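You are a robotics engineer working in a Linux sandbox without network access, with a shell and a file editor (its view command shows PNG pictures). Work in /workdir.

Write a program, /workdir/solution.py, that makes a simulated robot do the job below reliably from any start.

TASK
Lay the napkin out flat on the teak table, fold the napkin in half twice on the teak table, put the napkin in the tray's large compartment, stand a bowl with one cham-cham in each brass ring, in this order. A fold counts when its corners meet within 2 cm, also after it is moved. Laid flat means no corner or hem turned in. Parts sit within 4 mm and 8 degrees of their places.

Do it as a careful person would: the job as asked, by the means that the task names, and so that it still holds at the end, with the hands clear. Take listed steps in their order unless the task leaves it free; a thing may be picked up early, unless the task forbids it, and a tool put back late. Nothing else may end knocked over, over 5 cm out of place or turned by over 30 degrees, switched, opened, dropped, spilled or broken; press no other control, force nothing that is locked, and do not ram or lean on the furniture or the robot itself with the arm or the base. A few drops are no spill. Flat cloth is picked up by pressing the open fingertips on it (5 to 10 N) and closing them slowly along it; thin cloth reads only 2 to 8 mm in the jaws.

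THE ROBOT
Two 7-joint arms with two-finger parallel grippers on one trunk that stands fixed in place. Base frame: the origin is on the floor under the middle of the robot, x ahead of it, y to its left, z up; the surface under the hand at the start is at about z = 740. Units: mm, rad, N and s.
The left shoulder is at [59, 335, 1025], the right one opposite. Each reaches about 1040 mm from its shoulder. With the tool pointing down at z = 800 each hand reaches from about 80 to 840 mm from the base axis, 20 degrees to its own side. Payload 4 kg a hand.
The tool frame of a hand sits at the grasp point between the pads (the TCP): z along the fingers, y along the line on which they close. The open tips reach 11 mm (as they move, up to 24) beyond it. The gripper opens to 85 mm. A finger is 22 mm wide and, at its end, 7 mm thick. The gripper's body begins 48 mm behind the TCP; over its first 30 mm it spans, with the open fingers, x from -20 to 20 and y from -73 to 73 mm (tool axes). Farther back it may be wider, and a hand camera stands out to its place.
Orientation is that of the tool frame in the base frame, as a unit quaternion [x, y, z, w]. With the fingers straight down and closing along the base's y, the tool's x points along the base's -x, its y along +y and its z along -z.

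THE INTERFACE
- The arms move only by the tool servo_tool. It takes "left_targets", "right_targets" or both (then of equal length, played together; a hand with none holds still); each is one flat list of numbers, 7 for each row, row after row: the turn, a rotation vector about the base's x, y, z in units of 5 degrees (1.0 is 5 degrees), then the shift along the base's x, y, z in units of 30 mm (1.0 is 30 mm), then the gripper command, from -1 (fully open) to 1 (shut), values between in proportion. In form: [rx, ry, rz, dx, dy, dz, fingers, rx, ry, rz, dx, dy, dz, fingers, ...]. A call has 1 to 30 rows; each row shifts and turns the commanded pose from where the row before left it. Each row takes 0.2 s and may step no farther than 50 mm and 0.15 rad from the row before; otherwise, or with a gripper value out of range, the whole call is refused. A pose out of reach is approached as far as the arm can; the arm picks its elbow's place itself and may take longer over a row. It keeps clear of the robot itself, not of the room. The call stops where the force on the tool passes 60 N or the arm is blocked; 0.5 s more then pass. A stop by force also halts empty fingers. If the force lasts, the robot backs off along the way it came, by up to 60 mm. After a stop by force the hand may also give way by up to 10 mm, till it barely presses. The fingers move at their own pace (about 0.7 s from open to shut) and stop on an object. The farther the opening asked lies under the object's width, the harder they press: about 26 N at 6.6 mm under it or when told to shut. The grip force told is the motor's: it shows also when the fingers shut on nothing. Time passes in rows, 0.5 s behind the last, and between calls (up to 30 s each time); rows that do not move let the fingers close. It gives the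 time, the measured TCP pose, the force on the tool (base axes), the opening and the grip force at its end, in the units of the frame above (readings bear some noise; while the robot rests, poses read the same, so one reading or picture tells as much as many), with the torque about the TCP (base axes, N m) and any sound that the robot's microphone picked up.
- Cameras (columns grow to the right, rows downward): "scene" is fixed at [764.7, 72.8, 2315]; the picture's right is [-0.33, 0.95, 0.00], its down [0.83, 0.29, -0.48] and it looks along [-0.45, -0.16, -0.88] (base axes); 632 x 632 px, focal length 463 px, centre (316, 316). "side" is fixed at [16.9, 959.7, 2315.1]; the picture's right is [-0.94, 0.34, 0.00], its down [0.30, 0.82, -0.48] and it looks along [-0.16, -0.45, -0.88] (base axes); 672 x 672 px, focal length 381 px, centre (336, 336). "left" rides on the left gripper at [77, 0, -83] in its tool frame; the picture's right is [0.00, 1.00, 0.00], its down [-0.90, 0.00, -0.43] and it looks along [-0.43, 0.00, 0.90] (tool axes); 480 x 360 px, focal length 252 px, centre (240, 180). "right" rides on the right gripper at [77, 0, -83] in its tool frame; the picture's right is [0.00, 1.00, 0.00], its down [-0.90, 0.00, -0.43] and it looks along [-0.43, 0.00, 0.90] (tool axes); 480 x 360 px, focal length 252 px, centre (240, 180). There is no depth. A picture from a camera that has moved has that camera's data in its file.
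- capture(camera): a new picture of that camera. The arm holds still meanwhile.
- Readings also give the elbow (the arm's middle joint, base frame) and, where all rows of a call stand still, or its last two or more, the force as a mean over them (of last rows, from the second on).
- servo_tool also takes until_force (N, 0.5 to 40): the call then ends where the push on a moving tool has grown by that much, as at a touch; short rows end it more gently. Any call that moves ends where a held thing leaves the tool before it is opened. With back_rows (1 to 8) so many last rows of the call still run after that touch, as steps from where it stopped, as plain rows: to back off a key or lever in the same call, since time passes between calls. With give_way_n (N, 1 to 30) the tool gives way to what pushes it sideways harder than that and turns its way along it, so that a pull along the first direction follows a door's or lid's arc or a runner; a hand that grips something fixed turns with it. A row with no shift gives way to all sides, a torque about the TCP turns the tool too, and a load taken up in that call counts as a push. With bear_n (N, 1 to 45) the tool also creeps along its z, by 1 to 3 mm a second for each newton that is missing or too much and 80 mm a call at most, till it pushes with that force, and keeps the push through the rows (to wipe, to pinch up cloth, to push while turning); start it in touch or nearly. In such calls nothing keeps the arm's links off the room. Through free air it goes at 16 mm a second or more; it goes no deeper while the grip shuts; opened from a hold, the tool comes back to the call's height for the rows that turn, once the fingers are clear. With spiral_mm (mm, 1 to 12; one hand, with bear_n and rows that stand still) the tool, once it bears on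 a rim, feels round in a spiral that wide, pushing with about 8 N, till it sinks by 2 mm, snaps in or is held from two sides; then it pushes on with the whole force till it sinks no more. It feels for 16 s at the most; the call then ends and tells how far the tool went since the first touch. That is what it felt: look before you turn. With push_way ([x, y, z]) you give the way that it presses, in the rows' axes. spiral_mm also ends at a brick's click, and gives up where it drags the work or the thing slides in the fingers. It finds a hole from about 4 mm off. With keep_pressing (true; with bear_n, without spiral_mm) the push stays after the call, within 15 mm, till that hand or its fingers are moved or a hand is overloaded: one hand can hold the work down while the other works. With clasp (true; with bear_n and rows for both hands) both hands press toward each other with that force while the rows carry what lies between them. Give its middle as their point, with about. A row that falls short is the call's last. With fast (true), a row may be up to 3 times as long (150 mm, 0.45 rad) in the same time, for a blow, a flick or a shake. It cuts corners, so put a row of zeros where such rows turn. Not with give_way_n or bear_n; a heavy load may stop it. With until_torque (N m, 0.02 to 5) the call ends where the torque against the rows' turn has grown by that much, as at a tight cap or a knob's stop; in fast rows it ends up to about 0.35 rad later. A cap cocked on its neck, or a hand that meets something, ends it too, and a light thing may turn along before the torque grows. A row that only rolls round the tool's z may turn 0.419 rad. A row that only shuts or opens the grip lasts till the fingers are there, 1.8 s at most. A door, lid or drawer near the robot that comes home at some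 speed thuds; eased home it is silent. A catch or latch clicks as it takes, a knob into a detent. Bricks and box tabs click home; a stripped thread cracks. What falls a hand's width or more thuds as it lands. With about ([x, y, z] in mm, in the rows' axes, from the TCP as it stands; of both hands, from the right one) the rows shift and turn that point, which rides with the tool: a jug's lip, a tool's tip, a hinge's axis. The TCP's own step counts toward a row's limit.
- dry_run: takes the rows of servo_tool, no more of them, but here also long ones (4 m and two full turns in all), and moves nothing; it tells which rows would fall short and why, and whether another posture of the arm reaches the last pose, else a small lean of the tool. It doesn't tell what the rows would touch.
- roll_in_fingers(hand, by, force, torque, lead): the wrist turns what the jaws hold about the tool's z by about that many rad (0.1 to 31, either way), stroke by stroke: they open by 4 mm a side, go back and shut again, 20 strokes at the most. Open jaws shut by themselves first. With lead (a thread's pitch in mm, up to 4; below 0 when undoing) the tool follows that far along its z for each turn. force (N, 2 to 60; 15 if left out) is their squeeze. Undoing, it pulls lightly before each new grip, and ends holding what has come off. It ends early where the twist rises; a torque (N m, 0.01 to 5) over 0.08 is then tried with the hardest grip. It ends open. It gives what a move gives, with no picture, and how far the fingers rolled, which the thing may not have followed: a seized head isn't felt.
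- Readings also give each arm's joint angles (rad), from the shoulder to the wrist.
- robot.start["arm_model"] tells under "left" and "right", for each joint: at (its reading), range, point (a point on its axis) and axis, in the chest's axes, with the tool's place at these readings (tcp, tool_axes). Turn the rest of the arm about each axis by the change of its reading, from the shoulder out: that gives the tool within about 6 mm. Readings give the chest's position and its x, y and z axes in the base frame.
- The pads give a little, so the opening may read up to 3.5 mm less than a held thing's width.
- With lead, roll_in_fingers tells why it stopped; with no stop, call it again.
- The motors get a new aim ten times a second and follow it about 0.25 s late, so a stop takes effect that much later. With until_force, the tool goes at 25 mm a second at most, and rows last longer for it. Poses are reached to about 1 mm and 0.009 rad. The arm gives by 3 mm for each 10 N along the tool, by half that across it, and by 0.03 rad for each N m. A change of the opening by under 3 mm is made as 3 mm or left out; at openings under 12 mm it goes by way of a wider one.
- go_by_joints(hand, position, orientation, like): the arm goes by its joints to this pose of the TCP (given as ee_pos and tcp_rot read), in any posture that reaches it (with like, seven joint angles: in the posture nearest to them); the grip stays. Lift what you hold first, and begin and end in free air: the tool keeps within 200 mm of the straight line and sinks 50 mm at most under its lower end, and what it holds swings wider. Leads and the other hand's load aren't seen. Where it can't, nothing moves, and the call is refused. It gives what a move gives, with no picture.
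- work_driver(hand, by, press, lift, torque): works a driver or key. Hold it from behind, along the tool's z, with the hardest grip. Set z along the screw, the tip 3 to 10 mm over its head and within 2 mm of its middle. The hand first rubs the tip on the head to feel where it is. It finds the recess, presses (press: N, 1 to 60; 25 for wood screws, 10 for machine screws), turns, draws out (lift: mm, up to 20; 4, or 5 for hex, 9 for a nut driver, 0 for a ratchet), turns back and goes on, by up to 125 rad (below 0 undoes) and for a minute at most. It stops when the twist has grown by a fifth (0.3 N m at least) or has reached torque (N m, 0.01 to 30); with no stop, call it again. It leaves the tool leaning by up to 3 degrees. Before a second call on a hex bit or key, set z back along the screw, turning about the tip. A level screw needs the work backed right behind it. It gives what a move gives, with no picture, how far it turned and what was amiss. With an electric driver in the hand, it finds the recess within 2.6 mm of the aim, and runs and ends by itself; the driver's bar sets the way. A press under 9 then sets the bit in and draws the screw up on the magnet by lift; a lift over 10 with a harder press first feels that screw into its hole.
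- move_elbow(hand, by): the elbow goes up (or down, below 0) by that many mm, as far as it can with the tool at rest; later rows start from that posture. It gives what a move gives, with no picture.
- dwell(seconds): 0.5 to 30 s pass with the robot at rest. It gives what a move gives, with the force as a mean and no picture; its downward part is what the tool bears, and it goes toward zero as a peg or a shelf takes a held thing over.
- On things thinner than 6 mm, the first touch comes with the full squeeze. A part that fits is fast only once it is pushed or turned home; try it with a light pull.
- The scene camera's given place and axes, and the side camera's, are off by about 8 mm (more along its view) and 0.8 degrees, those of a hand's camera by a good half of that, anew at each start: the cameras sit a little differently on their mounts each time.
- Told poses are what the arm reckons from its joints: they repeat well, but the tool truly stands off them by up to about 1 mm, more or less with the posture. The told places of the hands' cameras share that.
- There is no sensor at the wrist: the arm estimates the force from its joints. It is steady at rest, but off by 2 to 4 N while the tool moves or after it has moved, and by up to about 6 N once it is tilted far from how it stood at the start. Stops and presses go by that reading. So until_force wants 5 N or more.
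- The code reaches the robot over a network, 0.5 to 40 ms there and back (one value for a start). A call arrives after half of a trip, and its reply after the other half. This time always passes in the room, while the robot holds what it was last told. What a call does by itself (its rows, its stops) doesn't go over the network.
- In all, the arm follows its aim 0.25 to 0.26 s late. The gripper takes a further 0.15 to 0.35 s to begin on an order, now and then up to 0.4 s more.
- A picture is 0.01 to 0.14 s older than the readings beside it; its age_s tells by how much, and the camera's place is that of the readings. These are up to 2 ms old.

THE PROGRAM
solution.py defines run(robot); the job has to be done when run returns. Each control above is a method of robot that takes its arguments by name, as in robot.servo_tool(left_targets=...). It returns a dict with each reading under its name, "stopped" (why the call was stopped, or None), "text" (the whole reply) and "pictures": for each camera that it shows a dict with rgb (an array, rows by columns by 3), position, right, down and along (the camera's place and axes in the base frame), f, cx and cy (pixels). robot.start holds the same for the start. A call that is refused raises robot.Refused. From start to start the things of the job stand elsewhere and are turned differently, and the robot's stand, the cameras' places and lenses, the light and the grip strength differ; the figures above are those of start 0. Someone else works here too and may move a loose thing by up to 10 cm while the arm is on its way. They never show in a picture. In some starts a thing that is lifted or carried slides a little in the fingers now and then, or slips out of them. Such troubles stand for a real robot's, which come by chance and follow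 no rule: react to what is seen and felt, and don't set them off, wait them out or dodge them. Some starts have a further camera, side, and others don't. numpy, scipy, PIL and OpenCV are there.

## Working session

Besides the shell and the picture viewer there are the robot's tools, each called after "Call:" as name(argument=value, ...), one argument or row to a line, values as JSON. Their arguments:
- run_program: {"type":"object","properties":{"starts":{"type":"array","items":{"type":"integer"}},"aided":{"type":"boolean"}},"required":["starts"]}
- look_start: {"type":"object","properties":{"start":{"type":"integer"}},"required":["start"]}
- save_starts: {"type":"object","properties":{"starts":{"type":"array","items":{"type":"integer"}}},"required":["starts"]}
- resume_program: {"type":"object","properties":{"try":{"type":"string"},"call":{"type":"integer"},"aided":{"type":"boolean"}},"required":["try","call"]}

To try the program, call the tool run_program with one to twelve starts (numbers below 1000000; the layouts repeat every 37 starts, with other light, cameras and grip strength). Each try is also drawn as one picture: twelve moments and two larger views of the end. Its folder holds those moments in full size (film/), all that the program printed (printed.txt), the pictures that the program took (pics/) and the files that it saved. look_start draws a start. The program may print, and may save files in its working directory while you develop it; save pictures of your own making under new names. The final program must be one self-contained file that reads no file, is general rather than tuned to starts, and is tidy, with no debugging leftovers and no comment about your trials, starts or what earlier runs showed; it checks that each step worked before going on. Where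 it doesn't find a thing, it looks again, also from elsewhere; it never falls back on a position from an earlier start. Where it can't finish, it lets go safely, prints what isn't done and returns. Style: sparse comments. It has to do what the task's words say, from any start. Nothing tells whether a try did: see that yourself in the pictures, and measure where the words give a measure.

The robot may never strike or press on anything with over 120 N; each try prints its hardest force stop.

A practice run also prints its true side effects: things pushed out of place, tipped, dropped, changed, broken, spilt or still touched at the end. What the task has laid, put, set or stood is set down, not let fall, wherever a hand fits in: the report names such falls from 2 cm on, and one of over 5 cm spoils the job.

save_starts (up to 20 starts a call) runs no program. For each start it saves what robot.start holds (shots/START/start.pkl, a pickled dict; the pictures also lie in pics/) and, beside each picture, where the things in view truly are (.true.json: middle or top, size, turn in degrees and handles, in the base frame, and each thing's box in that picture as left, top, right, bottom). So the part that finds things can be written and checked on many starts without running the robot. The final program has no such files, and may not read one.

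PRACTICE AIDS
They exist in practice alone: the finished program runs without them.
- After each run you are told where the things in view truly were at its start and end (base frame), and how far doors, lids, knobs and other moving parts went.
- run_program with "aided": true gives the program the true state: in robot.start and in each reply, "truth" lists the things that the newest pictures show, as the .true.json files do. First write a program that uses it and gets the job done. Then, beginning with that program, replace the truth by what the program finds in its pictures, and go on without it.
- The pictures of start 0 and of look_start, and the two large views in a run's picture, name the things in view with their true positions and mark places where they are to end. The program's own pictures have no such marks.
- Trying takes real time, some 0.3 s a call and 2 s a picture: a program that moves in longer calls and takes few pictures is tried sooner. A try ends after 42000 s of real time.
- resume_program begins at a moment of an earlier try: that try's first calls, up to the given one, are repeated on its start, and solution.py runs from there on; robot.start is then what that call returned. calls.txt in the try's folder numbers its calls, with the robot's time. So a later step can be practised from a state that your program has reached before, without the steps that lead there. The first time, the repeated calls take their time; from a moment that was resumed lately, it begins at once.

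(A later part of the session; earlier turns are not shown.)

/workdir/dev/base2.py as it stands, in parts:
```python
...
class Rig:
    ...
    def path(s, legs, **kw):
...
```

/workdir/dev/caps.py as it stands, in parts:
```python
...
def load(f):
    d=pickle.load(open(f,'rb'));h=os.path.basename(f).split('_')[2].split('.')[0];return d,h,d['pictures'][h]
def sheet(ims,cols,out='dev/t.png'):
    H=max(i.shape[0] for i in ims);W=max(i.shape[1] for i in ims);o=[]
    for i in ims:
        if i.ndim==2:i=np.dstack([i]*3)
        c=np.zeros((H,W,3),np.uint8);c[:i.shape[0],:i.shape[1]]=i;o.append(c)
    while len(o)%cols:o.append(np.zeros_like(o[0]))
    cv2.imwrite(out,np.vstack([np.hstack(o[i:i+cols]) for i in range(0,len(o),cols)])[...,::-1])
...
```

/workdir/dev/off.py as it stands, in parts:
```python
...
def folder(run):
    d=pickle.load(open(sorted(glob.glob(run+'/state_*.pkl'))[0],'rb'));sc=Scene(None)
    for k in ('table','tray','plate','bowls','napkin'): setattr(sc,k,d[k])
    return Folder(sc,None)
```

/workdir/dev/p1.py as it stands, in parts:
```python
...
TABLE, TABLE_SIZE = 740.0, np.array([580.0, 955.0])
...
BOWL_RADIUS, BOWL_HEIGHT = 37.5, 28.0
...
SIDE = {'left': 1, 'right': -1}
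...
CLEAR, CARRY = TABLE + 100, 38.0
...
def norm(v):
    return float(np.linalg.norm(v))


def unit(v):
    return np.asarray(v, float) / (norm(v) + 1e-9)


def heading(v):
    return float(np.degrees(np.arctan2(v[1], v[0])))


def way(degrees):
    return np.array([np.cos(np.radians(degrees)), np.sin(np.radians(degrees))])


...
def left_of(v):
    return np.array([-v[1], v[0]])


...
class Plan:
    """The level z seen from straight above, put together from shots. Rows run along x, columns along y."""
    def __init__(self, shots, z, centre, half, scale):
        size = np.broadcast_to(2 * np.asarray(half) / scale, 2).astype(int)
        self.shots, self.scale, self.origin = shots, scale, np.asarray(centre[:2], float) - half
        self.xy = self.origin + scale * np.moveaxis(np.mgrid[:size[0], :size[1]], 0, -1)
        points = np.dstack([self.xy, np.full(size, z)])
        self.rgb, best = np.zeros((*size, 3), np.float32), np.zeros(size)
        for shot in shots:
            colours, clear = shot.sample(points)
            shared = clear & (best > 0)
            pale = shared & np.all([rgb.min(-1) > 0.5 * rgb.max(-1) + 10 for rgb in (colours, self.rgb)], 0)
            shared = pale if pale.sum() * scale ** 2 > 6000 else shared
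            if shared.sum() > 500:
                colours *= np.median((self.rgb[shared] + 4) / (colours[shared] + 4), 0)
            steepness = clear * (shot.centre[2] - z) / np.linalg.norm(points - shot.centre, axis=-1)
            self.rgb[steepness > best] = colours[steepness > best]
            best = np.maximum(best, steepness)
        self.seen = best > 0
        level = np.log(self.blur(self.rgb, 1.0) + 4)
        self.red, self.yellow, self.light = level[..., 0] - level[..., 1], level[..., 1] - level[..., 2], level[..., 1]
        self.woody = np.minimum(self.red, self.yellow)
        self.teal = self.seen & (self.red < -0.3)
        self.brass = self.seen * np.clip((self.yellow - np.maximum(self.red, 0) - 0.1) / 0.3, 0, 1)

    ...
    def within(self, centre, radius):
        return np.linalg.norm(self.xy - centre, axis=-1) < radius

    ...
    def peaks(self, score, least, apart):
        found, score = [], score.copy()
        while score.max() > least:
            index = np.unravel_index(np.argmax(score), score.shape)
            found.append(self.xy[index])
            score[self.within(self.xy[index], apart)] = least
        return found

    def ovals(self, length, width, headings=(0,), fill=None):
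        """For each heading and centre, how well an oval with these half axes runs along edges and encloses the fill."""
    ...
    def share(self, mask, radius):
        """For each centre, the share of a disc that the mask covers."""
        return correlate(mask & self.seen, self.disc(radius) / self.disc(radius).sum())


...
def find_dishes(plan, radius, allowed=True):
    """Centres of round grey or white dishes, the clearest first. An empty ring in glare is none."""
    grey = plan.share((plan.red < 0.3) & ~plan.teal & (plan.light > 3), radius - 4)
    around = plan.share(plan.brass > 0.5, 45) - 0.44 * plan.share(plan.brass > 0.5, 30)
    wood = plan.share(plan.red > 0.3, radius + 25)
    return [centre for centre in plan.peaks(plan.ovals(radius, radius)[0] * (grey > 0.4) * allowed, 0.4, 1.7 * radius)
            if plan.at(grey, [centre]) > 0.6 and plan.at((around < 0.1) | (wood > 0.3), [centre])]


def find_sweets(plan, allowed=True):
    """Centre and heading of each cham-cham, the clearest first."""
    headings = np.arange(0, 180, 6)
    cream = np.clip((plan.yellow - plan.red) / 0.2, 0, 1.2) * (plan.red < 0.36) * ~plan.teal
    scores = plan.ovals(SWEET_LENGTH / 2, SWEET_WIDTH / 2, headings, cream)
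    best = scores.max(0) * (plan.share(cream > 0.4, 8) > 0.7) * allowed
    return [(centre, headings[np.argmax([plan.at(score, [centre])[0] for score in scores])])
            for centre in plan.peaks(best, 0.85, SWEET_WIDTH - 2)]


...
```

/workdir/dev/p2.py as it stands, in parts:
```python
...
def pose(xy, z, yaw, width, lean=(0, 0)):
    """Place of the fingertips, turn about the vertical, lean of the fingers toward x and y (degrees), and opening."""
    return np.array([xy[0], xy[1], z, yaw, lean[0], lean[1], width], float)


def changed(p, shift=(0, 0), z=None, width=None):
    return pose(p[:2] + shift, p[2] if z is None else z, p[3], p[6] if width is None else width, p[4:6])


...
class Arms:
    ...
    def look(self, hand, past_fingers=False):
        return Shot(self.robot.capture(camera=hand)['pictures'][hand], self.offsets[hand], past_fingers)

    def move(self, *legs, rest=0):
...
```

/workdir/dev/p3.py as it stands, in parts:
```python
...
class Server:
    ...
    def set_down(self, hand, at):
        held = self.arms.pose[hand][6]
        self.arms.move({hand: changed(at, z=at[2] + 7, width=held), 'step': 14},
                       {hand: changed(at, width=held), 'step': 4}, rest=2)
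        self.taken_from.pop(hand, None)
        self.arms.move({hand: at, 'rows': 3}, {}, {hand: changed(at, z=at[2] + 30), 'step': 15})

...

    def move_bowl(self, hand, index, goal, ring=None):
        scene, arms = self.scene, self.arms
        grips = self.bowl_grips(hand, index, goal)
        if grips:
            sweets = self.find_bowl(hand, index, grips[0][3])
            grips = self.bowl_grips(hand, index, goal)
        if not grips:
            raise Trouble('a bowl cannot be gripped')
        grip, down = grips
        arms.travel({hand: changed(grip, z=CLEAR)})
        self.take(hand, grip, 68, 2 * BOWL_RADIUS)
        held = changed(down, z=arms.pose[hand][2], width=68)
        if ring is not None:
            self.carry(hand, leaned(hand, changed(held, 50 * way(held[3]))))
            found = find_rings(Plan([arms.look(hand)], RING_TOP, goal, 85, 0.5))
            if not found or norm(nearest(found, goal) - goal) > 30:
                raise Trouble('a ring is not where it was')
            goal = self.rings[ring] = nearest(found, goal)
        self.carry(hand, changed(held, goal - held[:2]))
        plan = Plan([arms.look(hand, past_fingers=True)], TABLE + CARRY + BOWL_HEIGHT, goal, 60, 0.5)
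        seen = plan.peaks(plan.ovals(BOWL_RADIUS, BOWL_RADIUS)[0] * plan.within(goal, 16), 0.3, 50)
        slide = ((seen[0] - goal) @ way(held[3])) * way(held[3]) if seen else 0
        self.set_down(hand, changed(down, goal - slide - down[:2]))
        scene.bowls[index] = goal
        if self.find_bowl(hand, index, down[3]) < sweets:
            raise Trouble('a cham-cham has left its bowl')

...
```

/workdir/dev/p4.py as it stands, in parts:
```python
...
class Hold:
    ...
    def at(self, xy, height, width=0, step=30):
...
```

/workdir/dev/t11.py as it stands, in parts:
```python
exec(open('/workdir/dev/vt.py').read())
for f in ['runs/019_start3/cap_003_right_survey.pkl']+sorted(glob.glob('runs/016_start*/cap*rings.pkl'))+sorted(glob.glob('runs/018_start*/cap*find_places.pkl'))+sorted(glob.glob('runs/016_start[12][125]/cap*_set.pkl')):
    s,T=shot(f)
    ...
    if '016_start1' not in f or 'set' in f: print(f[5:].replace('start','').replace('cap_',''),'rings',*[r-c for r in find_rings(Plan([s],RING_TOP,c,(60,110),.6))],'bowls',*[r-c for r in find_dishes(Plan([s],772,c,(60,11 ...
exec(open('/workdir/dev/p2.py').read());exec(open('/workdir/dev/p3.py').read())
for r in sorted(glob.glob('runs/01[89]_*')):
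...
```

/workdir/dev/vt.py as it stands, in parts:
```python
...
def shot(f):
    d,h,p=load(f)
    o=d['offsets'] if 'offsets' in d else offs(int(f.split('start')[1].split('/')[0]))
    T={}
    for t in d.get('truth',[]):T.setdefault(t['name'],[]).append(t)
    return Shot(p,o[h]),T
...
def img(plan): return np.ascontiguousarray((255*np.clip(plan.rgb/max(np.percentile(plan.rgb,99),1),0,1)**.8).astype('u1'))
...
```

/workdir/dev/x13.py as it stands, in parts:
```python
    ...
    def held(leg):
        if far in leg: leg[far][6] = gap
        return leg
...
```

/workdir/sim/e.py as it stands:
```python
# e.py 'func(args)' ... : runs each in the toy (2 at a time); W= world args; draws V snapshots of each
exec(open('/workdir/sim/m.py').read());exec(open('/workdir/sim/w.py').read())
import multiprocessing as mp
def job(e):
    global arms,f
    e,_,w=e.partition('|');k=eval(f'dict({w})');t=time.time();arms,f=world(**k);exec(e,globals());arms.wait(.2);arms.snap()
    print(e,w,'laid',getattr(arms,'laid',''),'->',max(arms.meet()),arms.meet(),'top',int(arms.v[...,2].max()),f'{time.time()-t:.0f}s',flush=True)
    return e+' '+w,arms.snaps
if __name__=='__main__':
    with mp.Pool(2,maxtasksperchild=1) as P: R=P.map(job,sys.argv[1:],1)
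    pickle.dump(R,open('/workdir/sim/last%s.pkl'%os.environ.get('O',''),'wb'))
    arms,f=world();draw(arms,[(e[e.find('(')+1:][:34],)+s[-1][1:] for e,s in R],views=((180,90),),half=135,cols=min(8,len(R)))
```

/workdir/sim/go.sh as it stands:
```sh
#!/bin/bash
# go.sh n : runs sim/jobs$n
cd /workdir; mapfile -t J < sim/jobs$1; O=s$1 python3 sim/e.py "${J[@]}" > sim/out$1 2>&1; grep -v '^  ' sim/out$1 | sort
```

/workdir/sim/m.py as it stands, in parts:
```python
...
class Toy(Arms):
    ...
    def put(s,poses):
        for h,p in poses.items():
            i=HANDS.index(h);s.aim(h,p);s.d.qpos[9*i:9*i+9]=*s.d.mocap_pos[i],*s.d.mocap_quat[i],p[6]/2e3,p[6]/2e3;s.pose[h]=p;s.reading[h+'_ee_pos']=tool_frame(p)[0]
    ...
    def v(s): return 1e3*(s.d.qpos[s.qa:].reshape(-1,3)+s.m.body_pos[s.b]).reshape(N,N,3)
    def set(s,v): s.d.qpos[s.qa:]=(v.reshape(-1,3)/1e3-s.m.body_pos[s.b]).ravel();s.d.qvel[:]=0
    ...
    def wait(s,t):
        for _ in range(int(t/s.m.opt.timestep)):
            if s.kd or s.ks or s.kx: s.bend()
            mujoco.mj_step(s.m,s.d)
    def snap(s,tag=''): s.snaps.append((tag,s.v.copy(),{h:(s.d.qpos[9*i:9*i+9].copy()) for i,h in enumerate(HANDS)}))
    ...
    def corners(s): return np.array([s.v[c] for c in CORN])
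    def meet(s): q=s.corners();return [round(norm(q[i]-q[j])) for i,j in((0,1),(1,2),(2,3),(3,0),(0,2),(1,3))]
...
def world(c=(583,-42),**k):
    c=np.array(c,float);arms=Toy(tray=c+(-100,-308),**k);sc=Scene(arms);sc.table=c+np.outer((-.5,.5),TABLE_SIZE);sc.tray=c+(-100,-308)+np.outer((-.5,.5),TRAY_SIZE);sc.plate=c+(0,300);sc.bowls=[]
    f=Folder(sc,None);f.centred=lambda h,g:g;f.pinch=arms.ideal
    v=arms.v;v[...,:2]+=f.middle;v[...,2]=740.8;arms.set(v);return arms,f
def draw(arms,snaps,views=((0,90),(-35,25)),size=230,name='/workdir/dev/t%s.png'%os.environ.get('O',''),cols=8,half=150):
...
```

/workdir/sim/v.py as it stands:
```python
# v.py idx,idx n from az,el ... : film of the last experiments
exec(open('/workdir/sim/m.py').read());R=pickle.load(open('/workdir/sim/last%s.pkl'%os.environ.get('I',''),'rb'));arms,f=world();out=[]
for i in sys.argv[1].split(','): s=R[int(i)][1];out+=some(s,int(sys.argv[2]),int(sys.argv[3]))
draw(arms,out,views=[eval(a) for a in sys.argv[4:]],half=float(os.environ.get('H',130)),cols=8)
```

```bash
cd /workdir; sed -n 244,263p runs/058_start556/log.txt | cut -c1-170; cat dev/caps.py dev/off.py; grep -h '= bowl' runs/058*/log.txt runs/047*/log.txt | grep ' 75[89]' | python3 -c "
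import sys,re,numpy as np
for l in sys.stdin:
    n=[float(x) for x in re.findall(r'-?\d+\.?\d*',l)]
    b,r,t=np.array(n[:2]),np.array(n[3:7]).reshape(2,2),np.array(n[7:13]).reshape(2,3)
    r=r[np.argmin(np.linalg.norm(r-b,axis=1))];t=t[np.argmin(np.linalg.norm(t[:,:2]-b,axis=1))]
    if np.linalg.norm(r-b)<15: print((b-r).round(1),(b-t[:2]).round(1),t[2],end=' | ')
"
```

```text
  > move_bowl right 1 [ 482.  -348.8] 0
   > find_bowl right 1 -165.0
    #178 servo 297.6 l [ 300.2  619.7 1041.5] F[-2.  -0.3 -0.5] w85.3/0.0 r [ 426.4 -364.8  886.9] F[-0.7  3.1 -1.9] w85.3/0.1  
    #179 cap_040_right_find_bowl.pkl
   = bowl [ 486.2 -348.8] 1 rings [ 482.  -348.8] [ 480.  -247.8] TRUE [[484.0, -349.0, 759.0], [500.0, 271.0, 754.0]]
   #180 servo 299.2 l [ 300.6  620.5 1041.6] F[ 0.4  0.  -0.1] w85.3/0.0 r [ 486.6 -349.   851.3] F[ 0.3  3.4 -0.6] w85.3/0.1  
   #181 servo 300.7 r [ 486.2 -348.9  770.2] F[0.7 3.9 0.5] w85.3/0.0  
   #182 servo 302.2 r [ 485.9 -348.7  776.5] F[-0.6  1.1 -1.4] w75.2/20.9  
   #183 servo 303.3 r [ 486.4 -348.6  810.6] F[-0.8  2.  -0.5] w75.2/20.8  
   #184 servo 304.7 r [ 433.9 -362.1  810.4] F[ 0.8  0.8 -0.9] w75.2/20.5  
   #185 cap_041_right_move_bowl.pkl
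   #186 servo 306.1 r [ 481.9 -348.5  810.4] F[-1.5  3.4 -0.8] w75.2/20.2  
   #187 cap_042_right_move_bowl.pkl
   #188 servo 307.9 r [ 486.3 -347.7  775.7] F[-2.2  1.8 -0.9] w75.2/20.4  
   #189 servo 309.6 r [ 486.4 -348.1  800.6] F[ 0.6  0.4 -2.1] w85.3/0.2  
   > find_bowl right 1 -165.0
    #190 servo 310.5 l [ 299.9  620.2 1040.9] F[-1.  -0.3 -1.3] w85.3/0.1 r [ 486.  -347.9  852.1] F[ 0.8  2.  -0.6] w85.3/0.2  
    #191 servo 312.4 l [ 299.9  620.3 1040.8] F[-0.6  0.1 -0.9] w85.3/0.0 r [ 423.2 -364.6  886.8] F[ 1.4  1.4 -1.9] w85.3/0.0  
    #192 cap_043_right_find_bowl.pkl
   = bowl [ 486.2 -348.1] 1 rings [ 482.  -348.8] [ 480.  -247.8] TRUE [[484.0, -349.0, 759.0], [500.0, 271.0, 754.0]]
import sys,pickle,glob,os,cv2,numpy as np
def load(f):
    d=pickle.load(open(f,'rb'));h=os.path.basename(f).split('_')[2].split('.')[0];return d,h,d['pictures'][h]
def sheet(ims,cols,out='dev/t.png'):
    H=max(i.shape[0] for i in ims);W=max(i.shape[1] for i in ims);o=[]
    for i in ims:
        if i.ndim==2:i=np.dstack([i]*3)
        c=np.zeros((H,W,3),np.uint8);c[:i.shape[0],:i.shape[1]]=i;o.append(c)
    while len(o)%cols:o.append(np.zeros_like(o[0]))
    cv2.imwrite(out,np.vstack([np.hstack(o[i:i+cols]) for i in range(0,len(o),cols)])[...,::-1])
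def label(im,t):
    im=np.ascontiguousarray(im).copy();cv2.putText(im,t,(3,14),0,.5,(255,255,0),1);return im
if __name__=='__main__':
    cols,sc=int(sys.argv[1]),float(sys.argv[2]);ims=[]
    for f in sys.argv[3:]:
        d,h,p=load(f);im=cv2.resize(p['rgb'],None,fx=sc,fy=sc,interpolation=cv2.INTER_AREA if sc<1 else cv2.INTER_CUBIC)
        ims.append(label(im,f.split('start')[1].split('/')[0]+' '+os.path.basename(f)[4:-4]))
    sheet(ims,cols)
import sys;sys.path.insert(0,'/workdir/dev')
from vt import *
for p in ('p2','p3','p4'): exec(open(f'/workdir/dev/{p}.py').read())
def folder(run):
    d=pickle.load(open(sorted(glob.glob(run+'/state_*.pkl'))[0],'rb'));sc=Scene(None)
    for k in ('table','tray','plate','bowls','napkin'): setattr(sc,k,d[k])
    return Folder(sc,None)
[3.5 0. ] [1.5 0.2] 759.0 | [4.2 0. ] [2.2 0.2] 759.0 | [4.2 0.7] [2.2 0.9] 759.0 | [4.2 0.7] [2.2 0.9] 759.0 | [4.2 0.7] [ 2.2 -0.1] 759.0 | [0.7 0. ] [1.9 0.6] 758.0 | [0.7 0. ] [1.5 0.2] 758.0 | [ 0.7 -0.7] [ 1.9 -0.1] 758.0 | [0.7 0.7] [1.5 0.9] 758.0 | [0.  1.4] [-0.2  1.3] 758.0 | [-0.7  0.7] [0.2 1.1] 758.0 | [0.  1.4] [-0.2  1.3] 758.0 | [-0.7  0.7] [0.2 1.1] 758.0 | [-0.7  0. ] [-0.1  0.8] 758.0 | [1.4 0. ] [-0.2  1.9] 758.0 | [-0.7  0.6] [-0.1  1.4] 758.0 | [2.1 0. ] [0.5 1.9] 758.0 | [-0.7  0. ] [-0.6 -0.1] 758.0 | [-0.7  0. ] [-0.5 -0.6] 758.0 | [-0.7  0. ] [-0.6 -0.1] 758.0 | [-0.7  0. ] [-0.5 -0.6] 758.0 | [ 0.7 -2.2] [-0.4 -2.4] 758.0 | [-0.7  0.7] [-1.8 -0.1] 758.0 | [ 0.  -0.8] [-1.1 -1. ] 758.0 | [-0.7  0.7] [-1.8 -0.1] 758.0 | [ 0.  -1.4] [-1.1 -1. ] 758.0 | [ 1.4 -0.6] [ 0.3 -0.2] 758.0 | [ 0.  -0.7] [-1.1 -0.3] 758.0 | [ 0.7 -0.6] [-0.4 -0.2] 758.0 | [ 1.4 -1.4] [ 0.3 -1.8] 758.0 | [ 1.4 -1.4] [ 0.8 -1.8] 758.0 | [0.7 0. ] [-0.4 -0.4] 758.0 | [ 0.7 -1.4] [ 0.1 -1.8] 758.0 | [0.7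 0.7] [0.4 1.1] 758.0 | [0.  1.4] [0.7 1.8] 758.0 | [0.  0.7] [-0.3  1.1] 758.0 | [0.  1.4] [0.7 1.8] 758.0 | [ 1.4 -0.7] [ 0.9 -2. ] 758.0 | [ 0.  -1.4] [ 0.  -2.1] 758.0 | [1.4 0. ] [ 0.9 -1.3] 758.0 | [ 0.7 -0.7] [ 0.7 -1.4] 758.0 | [ 1.4 -0.7] [ 0.9 -0.8] 758.0 | [ 1.4 -1.4] [ 1.7 -1.5] 758.0 | [ 0.7 -0.7] [ 0.2 -0.8] 758.0 | [ 1.4 -0.7] [ 1.7 -0.8] 758.0 | [ 0.  -0.7] [0.7 0.6] 758.0 | [-3.5 -1.4] [ 1.2 -0.1] 759.0 | [-2.1 -0.7] [2.6 0.6] 759.0 | [-1.4  0. ] [1.3 1.3] 758.0 | [ 0.  -0.7] [0.7 0.6] 758.0 | [-1.4 -0.7] [1.3 0.6] 758.0 | [-0.7  1.4] [-2.5 -0.8] 758.0 | [0.  1.4] [-1.9  0.2] 758.0 | [0.  2.1] [-1.8 -0.1] 758.0 | [0.  1.4] [-1.9  0.2] 758.0 | [0.7 0.7] [0.3 1.1] 758.0 | [1.4 0.7] [0.9 0.1] 758.0 | [ 2.1 -0.7] [ 1.7 -0.3] 758.0 | [2.1 0.7] [1.6 0.1] 758.0 | [-1.4 -1.4] [-1.7 -1.1] 758.0 | [-0.7  0.7] [-1.9  0. ] 758.0 | [-1.4 -1.4] [-1.7 -1.1] 758.0 | [-0.7 -0.7] [-1.9 -1.4] 758.0 | [ 0.7 -0.7] [ 1.4 -0.4] 758.0 | [ 0.  -0.7] [ 0.7 -0.3] 758.0 | [0.7 0. ] [1.4 0.3] 758.0 | [ 0.7 -0.7] [ 1.4 -0.3] 758.0 | [ 2.1 -0.7] [ 0.4 -1.4] 758.0 | [1.4 0. ] [-0.4 -1.3] 758.0 | [0.7 0. ] [-1.  -0.7] 758.0 | [ 1.4 -0.7] [-0.4 -2. ] 758.0 | [ 1.4 -0.7] [1.4 1.4] 758.0 | [0.7 0. ] [0.7 0.6] 758.0 | [ 1.4 -1.4] [1.4 0.7] 758.0 | [0.7 0. ] [0.7 0.6] 758.0 | [0.7 0. ] [ 1.  -0.2] 758.0 | [2.8 0. ] [ 1.5 -0.2] 759.0 | [ 0.7 -0.7] [ 1.  -0.9] 758.0 | [2.8 0. ] [ 1.5 -0.2] 759.0 | [ 0.  -2.1] [ 1.3 -0.7] 758.0 | [-0.7 -1.4] [0.7 0.5] 758.0 | [ 0.  -2.1] [ 1.3 -0.7] 758.0 | [-0.7 -0.7] [0.7 1.2] 758.0 | [0. 0.] [ 0.6 -1. ] 758.0 | [ 0.  -0.7] [-0.4 -1.3] 758.0 | [0. 0.] [ 0.6 -1. ] 758.0 | [ 0.  -0.7] [-0.4 -1.3] 758.0 | [0.  0.7] [ 0.4 -1.4] 758.0 | [-1.4  0.7] [-0.4  1.1] 758.0 | [0.  2.1] [0.4 0. ] 758.0 | [-1.4  0.7] [-0.4  1.1] 758.0 | [0.  0.7] [ 0.8 -0.4] 758.0 | [-0.7  0.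 ] [0.7 0. ] 758.0 | [0.  0.7] [ 0.8 -0.4] 758.0 | [-0.7 -0.7] [ 0.7 -0.7] 758.0 | 
```

```bash
cd /workdir; cat dev/vt.py | head -40; ls runs/058_start556/cap_*survey* | tr '\n' ' ' | sed 's#runs/058_start556/cap_##g; s/_survey.pkl//g'; cat sim/out1 | grep -v '^  ' | sort
```

```text
import sys,glob,pickle,os,time
sys.path.insert(0,'/workdir/dev')
from caps import *
exec(open('/workdir/dev/p1.py').read())
np.set_printoptions(precision=1,suppress=True)
_O={}
def offs(s):
    if s not in _O:
        f=f'/workdir/dev/off/{s}.pkl'
        if not os.path.exists(f):
            os.makedirs('/workdir/dev/off',exist_ok=True)
            d=pickle.load(open(f'/workdir/shots/{s}/start.pkl','rb'));pickle.dump({h:mount_offset(d['pictures'][h]) for h in HANDS},open(f,'wb'))
        _O[s]=pickle.load(open(f,'rb'))
    return _O[s]
def shot(f):
    d,h,p=load(f)
    o=d['offsets'] if 'offsets' in d else offs(int(f.split('start')[1].split('/')[0]))
    T={}
    for t in d.get('truth',[]):T.setdefault(t['name'],[]).append(t)
    return Shot(p,o[h]),T
def px(plan,p): return tuple(int(round(v)) for v in ((np.array(p[:2])-plan.origin)/plan.scale)[::-1])
def img(plan): return np.ascontiguousarray((255*np.clip(plan.rgb/max(np.percentile(plan.rgb,99),1),0,1)**.8).astype('u1'))
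def draw(c,T=None):
    im=img(c.plan)
    for p in c.outline[::3]: cv2.circle(im,px(c.plan,p),0,(0,255,255),-1)
    for k in c.corners:
        u=px(c.plan,k.place);cv2.circle(im,u,3,(0,255,0) if k.clean else (255,255,0),-1)
        cv2.putText(im,f'{k.square*100:.0f}/{k.pattern*100:.0f}',px(c.plan,k.place-16*k.inward+[4,-18]),0,.4,(255,255,255),1)
    if T and 'napkin' in T:
        for q in T['napkin'][0]['own_corners']: cv2.circle(im,px(c.plan,q),5,(255,0,255),1)
    return im
class Fake:
    def __init__(s,d): s.rgb=d['rgb'].astype(np.float32); s.centre=np.array([0,0,1e6])
    def sample(s,p): return s.rgb.copy(), s.rgb.sum(-1)>0
def replay(f):
    d=pickle.load(open(f,'rb'));plan=Plan([Fake(d)],CLOTH,d['origin']+260,260,1.)
    return Cloth(plan,np.ones(plan.seen.shape,bool)),d
000_left 001_right 002_left 003_right 004_left 005_right 018_left 019_right 020_left 021_right 048_left 049_right 050_left 051_right 052_left 053_right 054_left 055_right 056_left 057_right 058_left 059_right 060_left 061_right 062_left 063_right 064_left 065_right 066_left 067_right 068_left 069_right 070_left 071_right 072_left 073_right 074_left 075_right 076_left 077_right 078_left 079_right 080_left 081_right 082_left 083_right 084_left 085_right 086_left 087_right 088_left 089_right 090_left 091_right 092_left 093_right 094_left 095_right 096_left 097_right 098_left 099_right 100_left 101_right 102_left 103_right 104_left 105_right 106_left 107_right 108_left 109_right 110_left 111_right 112_left 113_right 114_left 115_right 116_left 117_right 118_left 119_right 120_left 121_right 122_left 123_right 124_left 125_right 126_left 127_right 128_left 129_right 130_left 131_right one(pitch=15,roll=0) flip=0 laid  -> 28 [19, 15, 14, 9, 6, 28] top 767 71s
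one(pitch=15,roll=0) flip=1 laid  -> 33 [7, 7, 22, 33, 14, 28] top 766 73s
one(pitch=15,roll=50) flip=0 laid  -> 41 [25, 23, 19, 16, 5, 41] top 767 68s
one(pitch=15,roll=50) flip=1 laid  -> 42 [13, 16, 28, 30, 6, 42] top 767 71s
one(pitch=28,roll=0) flip=0 laid  -> 50 [41, 25, 26, 9, 17, 50] top 764 70s
one(pitch=28,roll=0) flip=1 laid  -> 27 [19, 11, 16, 8, 9, 27] top 769 73s
one(pitch=28,roll=50) flip=0 laid  -> 44 [34, 28, 17, 11, 7, 44] top 784 61s
one(pitch=28,roll=50) flip=1 laid  -> 42 [23, 23, 20, 19, 3, 42] top 771 63s
one(pitch=42,roll=0) flip=0 laid  -> 70 [60, 41, 30, 10, 20, 70] top 765 62s
one(pitch=42,roll=0) flip=1 laid  -> 61 [55, 32, 30, 6, 24, 61] top 767 62s
one(pitch=42,roll=50) flip=0 laid  -> 49 [39, 31, 19, 10, 10, 49] top 766 59s
one(pitch=42,roll=50) flip=1 laid  -> 42 [35, 35, 8, 8, 3, 42] top 771 61s
two(roll=0) flip=0 laid  -> 20 [8, 14, 7, 13, 7, 20] top 772 71s
two(roll=0) flip=1 laid  -> 53 [36, 14, 6, 53, 49, 18] top 778 75s
two(roll=50) flip=0 laid  -> 35 [6, 29, 8, 29, 23, 35] top 776 72s
two(roll=50) flip=1 laid  -> 17 [5, 12, 6, 13, 8, 17] top 772 77s
```

```bash
cd /workdir; cat > dev/t19.py <<'E'
import sys;sys.path.insert(0,'/workdir/dev')
from off import *
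f=folder('runs/058_start556');sc=f.scene;ims=[]
for n in (4,8,12):
    S=[shot(g)[0] for g in sorted(glob.glob('runs/058_start556/cap_*survey*'))[10:10+n]]
    plan=Plan(S,TABLE+BOWL_HEIGHT,(484,-349),110,1.5);R=BOWL_RADIUS;c=[(484,-349)]
    print(plan.ovals(R,R)[0][plan.within(c[0],12)].max(),plan.at(plan.share((plan.red<.3)&~plan.teal&(plan.light>3),R-4),c),plan.at(plan.share(plan.brass>.5,45)-.44*plan.share(plan.brass>.5,30),c),find_dishes(plan,R))
    ims.append(img(Plan(S,TABLE+BOWL_HEIGHT,(484,-349),110,.7)))
sheet(ims,3)
E
python3 dev/t19.py
```

```text
0.72712916 [1.] [0.1] []
0.7502198 [1.] [0.1] []
0.73481333 [1.] [0.1] []
```

View /workdir/dev/t.png

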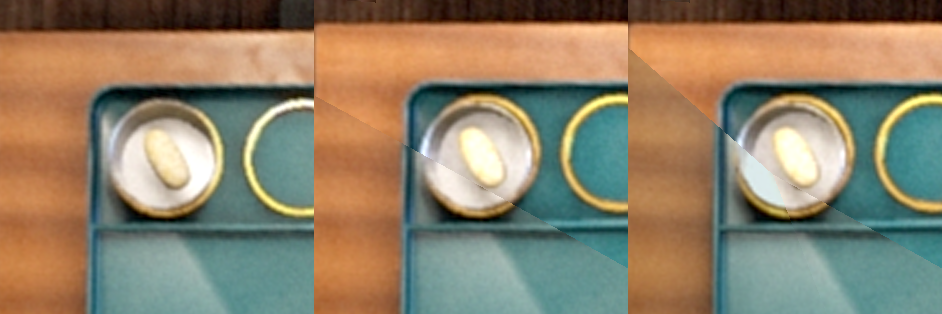

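```bash
cd /workdir; python3 - <<'E'
s=open('dev/p1.py').read()
s=s.replace("""        self.brass = self.seen""","""        self.cream = np.clip((self.yellow - self.red) / 0.2, 0, 1.2) * (self.red < 0.36) * ~self.teal
        self.brass = self.seen""")
s=s.replace("""    cream = np.clip((plan.yellow - plan.red) / 0.2, 0, 1.2) * (plan.red < 0.36) * ~plan.teal
""","").replace("headings, cream)","headings, plan.cream)").replace("plan.share(cream > 0.4, 8)","plan.share(plan.cream > 0.4, 8)")
s=s.replace("""    wood = plan.share(plan.red > 0.3, radius + 25)
""","""    wood, sweet = plan.share(plan.red > 0.3, radius + 25), plan.share(plan.cream > 0.5, 18)
""").replace("(around < 0.1) | (wood > 0.3), [centre])]","(around < 0.1) | (wood > 0.3) | (sweet > 0.3), [centre])]")
open('dev/p1.py','w').write(s)
s=open('dev/p3.py').read()
s=s.replace("""    def move_bowl(self, hand, index, goal, ring=None):""","""    def held_at(self, hand):
        \"\"\"How far the rim of the held bowl lies ahead of the fingertips, or None where it does not show.\"\"\"
        p = self.arms.pose[hand]
        plan = Plan([self.arms.look(hand, past_fingers=True)], TABLE + CARRY + BOWL_HEIGHT, p, 60, 0.5)
        seen = plan.peaks(plan.ovals(BOWL_RADIUS, BOWL_RADIUS)[0] * plan.within(p[:2], 16), 0.3, 50)
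        return (seen[0] - p[:2]) @ way(p[3]) if seen else None

    def move_bowl(self, hand, index, goal, ring=None):""")
s=s.replace("""        held = changed(down, z=arms.pose[hand][2], width=68)
""","""        held, before = changed(down, z=arms.pose[hand][2], width=68), self.held_at(hand)
""")
a=s.index("        plan = Plan([arms.look(hand, past_fingers=True)], TABLE + CARRY + BOWL_HEIGHT, goal, 60, 0.5)");b=s.index("        scene.bowls[index] = goal\n")
s=s[:a]+"""        after = self.held_at(hand)
        slide = 0 if after is None else after - np.clip(before or 0, -5, 5)
        self.set_down(hand, changed(down, goal - slide * way(held[3]) - down[:2]))
"""+s[b:]
open('dev/p3.py','w').write(s)
E
python3 dev/t19.py; grep -v '^  ' sim/out1 | sort | grep w1; grep '^  laid' sim/out1
```

```text
0.72712916 [1.] [0.1] [array([ 482. , -346.5])]
0.7502198 [1.] [0.1] [array([ 485. , -343.5])]
0.73481333 [1.] [0.1] [array([ 483.5, -343.5])]
w1(pitch1=62,roll=0) flip=0 laid 22 -> 58 [53, 32, 26, 6, 21, 58] top 764 90s
w1(pitch1=62,roll=0) flip=1 laid 9 -> 51 [44, 46, 5, 7, 4, 51] top 769 92s
  laid [12, 4, 6, 17, 14, 10]
  laid [58, 11, 9, 53, 47, 8]
  laid [34, 9, 5, 44, 42, 14]
  laid [6, 10, 8, 15, 10, 17]
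```

```bash
cd /workdir; sleep 200; grep -v '^  ' sim/out1 | sort | grep w1; I=s1 python3 sim/v.py 13,9 8 28 180,12 180,90
```

```text
w1(pitch1=62,roll=0) flip=0 laid 22 -> 58 [53, 32, 26, 6, 21, 58] top 764 90s
w1(pitch1=62,roll=0) flip=1 laid 9 -> 51 [44, 46, 5, 7, 4, 51] top 769 92s
w1(pitch1=62,roll=50) flip=0 laid 16 -> 47 [43, 34, 15, 4, 11, 47] top 765 89s
w1(pitch1=62,roll=50) flip=1 laid 11 -> 27 [22, 25, 3, 6, 4, 27] top 770 93s
w1(pitch1=85,roll=0) flip=0 laid 36 -> 60 [56, 42, 19, 5, 15, 60] top 764 92s
w1(pitch1=85,roll=0) flip=1 laid 18 -> 40 [32, 37, 4, 7, 5, 40] top 770 91s
w1(pitch1=85,roll=50) flip=0 laid 21 -> 51 [46, 39, 12, 4, 9, 51] top 765 92s
```

View /workdir/dev/t.png

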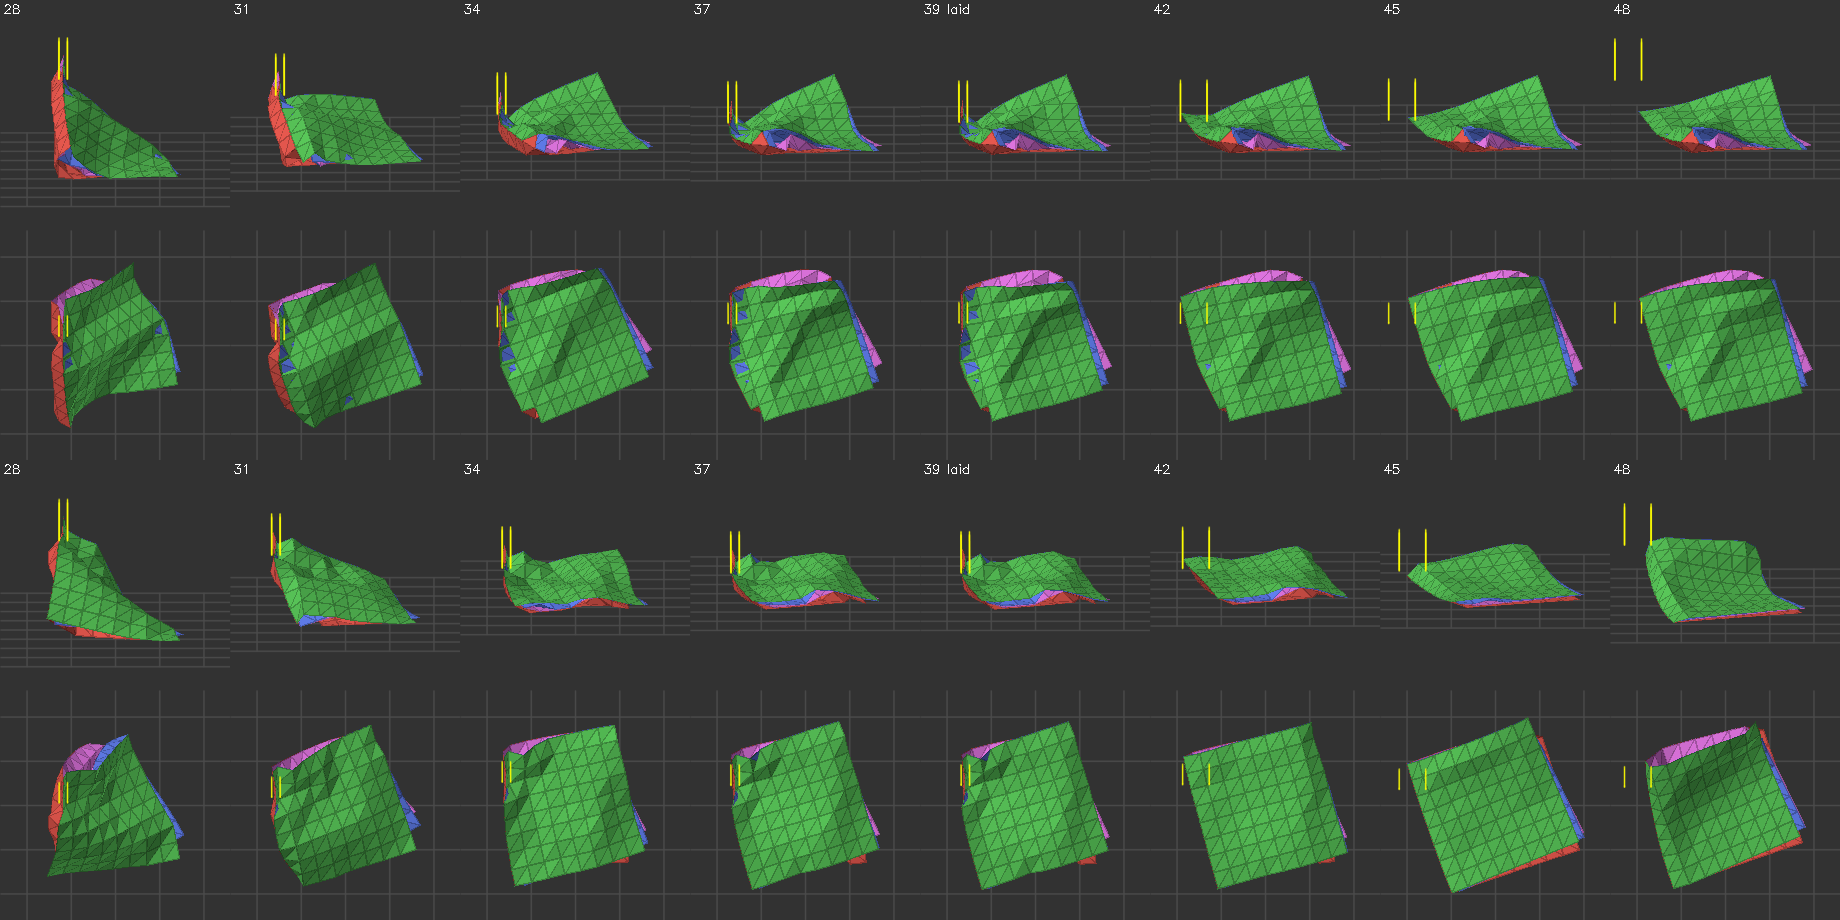

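```bash
cd /workdir; sleep 20; tail -1 sim/out1; cp sim/lasts1.pkl sim/bad.pkl; cat >> sim/w.py <<'E'
def bad(i):
    R=pickle.load(open('/workdir/sim/bad.pkl','rb'));arms.set(R[i][1][-1][1]);arms.wait(.3);arms.snap('before');arms.laid=max(arms.meet())
    K=arms.corners()[:,:2];C=arms.v[8,8,:2];u=unit(K.mean(0)-C);t=(K-C)@left_of(u);u=unit(u+left_of(u)*(t.max()+t.min())/2/215);return K,C,u
def vblock(i,d=22,extra=2,z=740.1):
    K,C,u=bad(i);R=((K-C)@u).mean();t=(K-C)@left_of(u);W=min(120,2*d+np.ptp(t)+16)
    p=pose(C+(R-d+11)*u,z,heading(u),min(W,99));arms.put({'left':changed(p,z=790)});arms.move({'left':p,'step':15},{'left':changed(p,width=2*d-extra),'rows':7},{});arms.snap('shut');print('  shut',max(arms.meet()))
    arms.move({'left':p,'rows':2},{'left':changed(p,z=790)})
def jaws(i,d=45,extra=3,z=740.1,pin=0):
    K,C,u=bad(i);R=((K-C)@u).mean();t=(K-C)@left_of(u);n=left_of(u)
    def at(half,z): return {h:pose(C+(R-d)*u+sg*half*n+7*way(heading(u)+45*sg),z,heading(u)+45*sg+90,0) for h,sg in SIDE.items()}
    half=d+np.ptp(t)/2+10;arms.put(at(half,790));arms.move(dict(at(half,z),step=15),dict(at(d-extra,z),step=5),{});arms.snap('shut');print('  shut',max(arms.meet()))
    arms.move(at(half,z),at(half,790))
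E
python3 - <<'E'
import pickle
R=pickle.load(open('/workdir/sim/bad.pkl','rb'));I=[1,4,5,8,10,16]
J=[f"{fn}({i})|{R[i][0].split()[-1]}" for fn in('vblock','jaws') for i in I];open('/workdir/sim/jobs2','w').write('\n'.join(J)+'\n')
E
sim/go.sh 2; grep shut sim/out2 | tr '\n' ' '; python3 - <<'E'
exec(open('/workdir/sim/m.py').read())
R=pickle.load(open('/workdir/sim/lasts2.pkl','rb'));arms,f=world();S=[]
for t in('before','shut'): S+=[(e[:10],)+[x for x in s if x[0]==t][-1][1:] for e,s in R]
draw(arms,S,views=[(180,90)],cols=6,size=210,half=135)
E
```

```text
w1(pitch1=85,roll=50) flip=1 laid 7 -> 27 [21, 25, 3, 6, 5, 27] top 770 102s
jaws(1) flip=1 laid 33 -> 19 [3, 7, 14, 18, 7, 19] top 769 27s
jaws(10) flip=0 laid 49 -> 16 [12, 7, 11, 5, 7, 16] top 768 28s
jaws(16) flip=0 laid 58 -> 19 [15, 7, 12, 4, 9, 19] top 767 30s
jaws(4) flip=0 laid 50 -> 17 [13, 6, 12, 5, 8, 17] top 768 28s
jaws(5) flip=1 laid 27 -> 10 [6, 7, 4, 6, 4, 10] top 770 29s
jaws(8) flip=0 laid 70 -> 23 [19, 10, 13, 4, 10, 23] top 765 32s
vblock(1) flip=1 laid 33 -> 23 [3, 8, 17, 21, 7, 23] top 769 30s
vblock(10) flip=0 laid 49 -> 28 [24, 16, 13, 4, 10, 28] top 765 29s
vblock(16) flip=0 laid 58 -> 30 [27, 16, 15, 4, 12, 30] top 764 29s
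vblock(4) flip=0 laid 50 -> 26 [22, 13, 14, 4, 10, 26] top 764 29s
vblock(5) flip=1 laid 27 -> 16 [10, 11, 5, 6, 4, 16] top 770 31s
vblock(8) flip=0 laid 70 -> 24 [21, 12, 13, 4, 10, 24] top 764 28s
  shut 17   shut 20   shut 17   shut 11   shut 16   shut 19   shut 19   shut 11   shut 9   shut 20   shut 12   shut 15 
```

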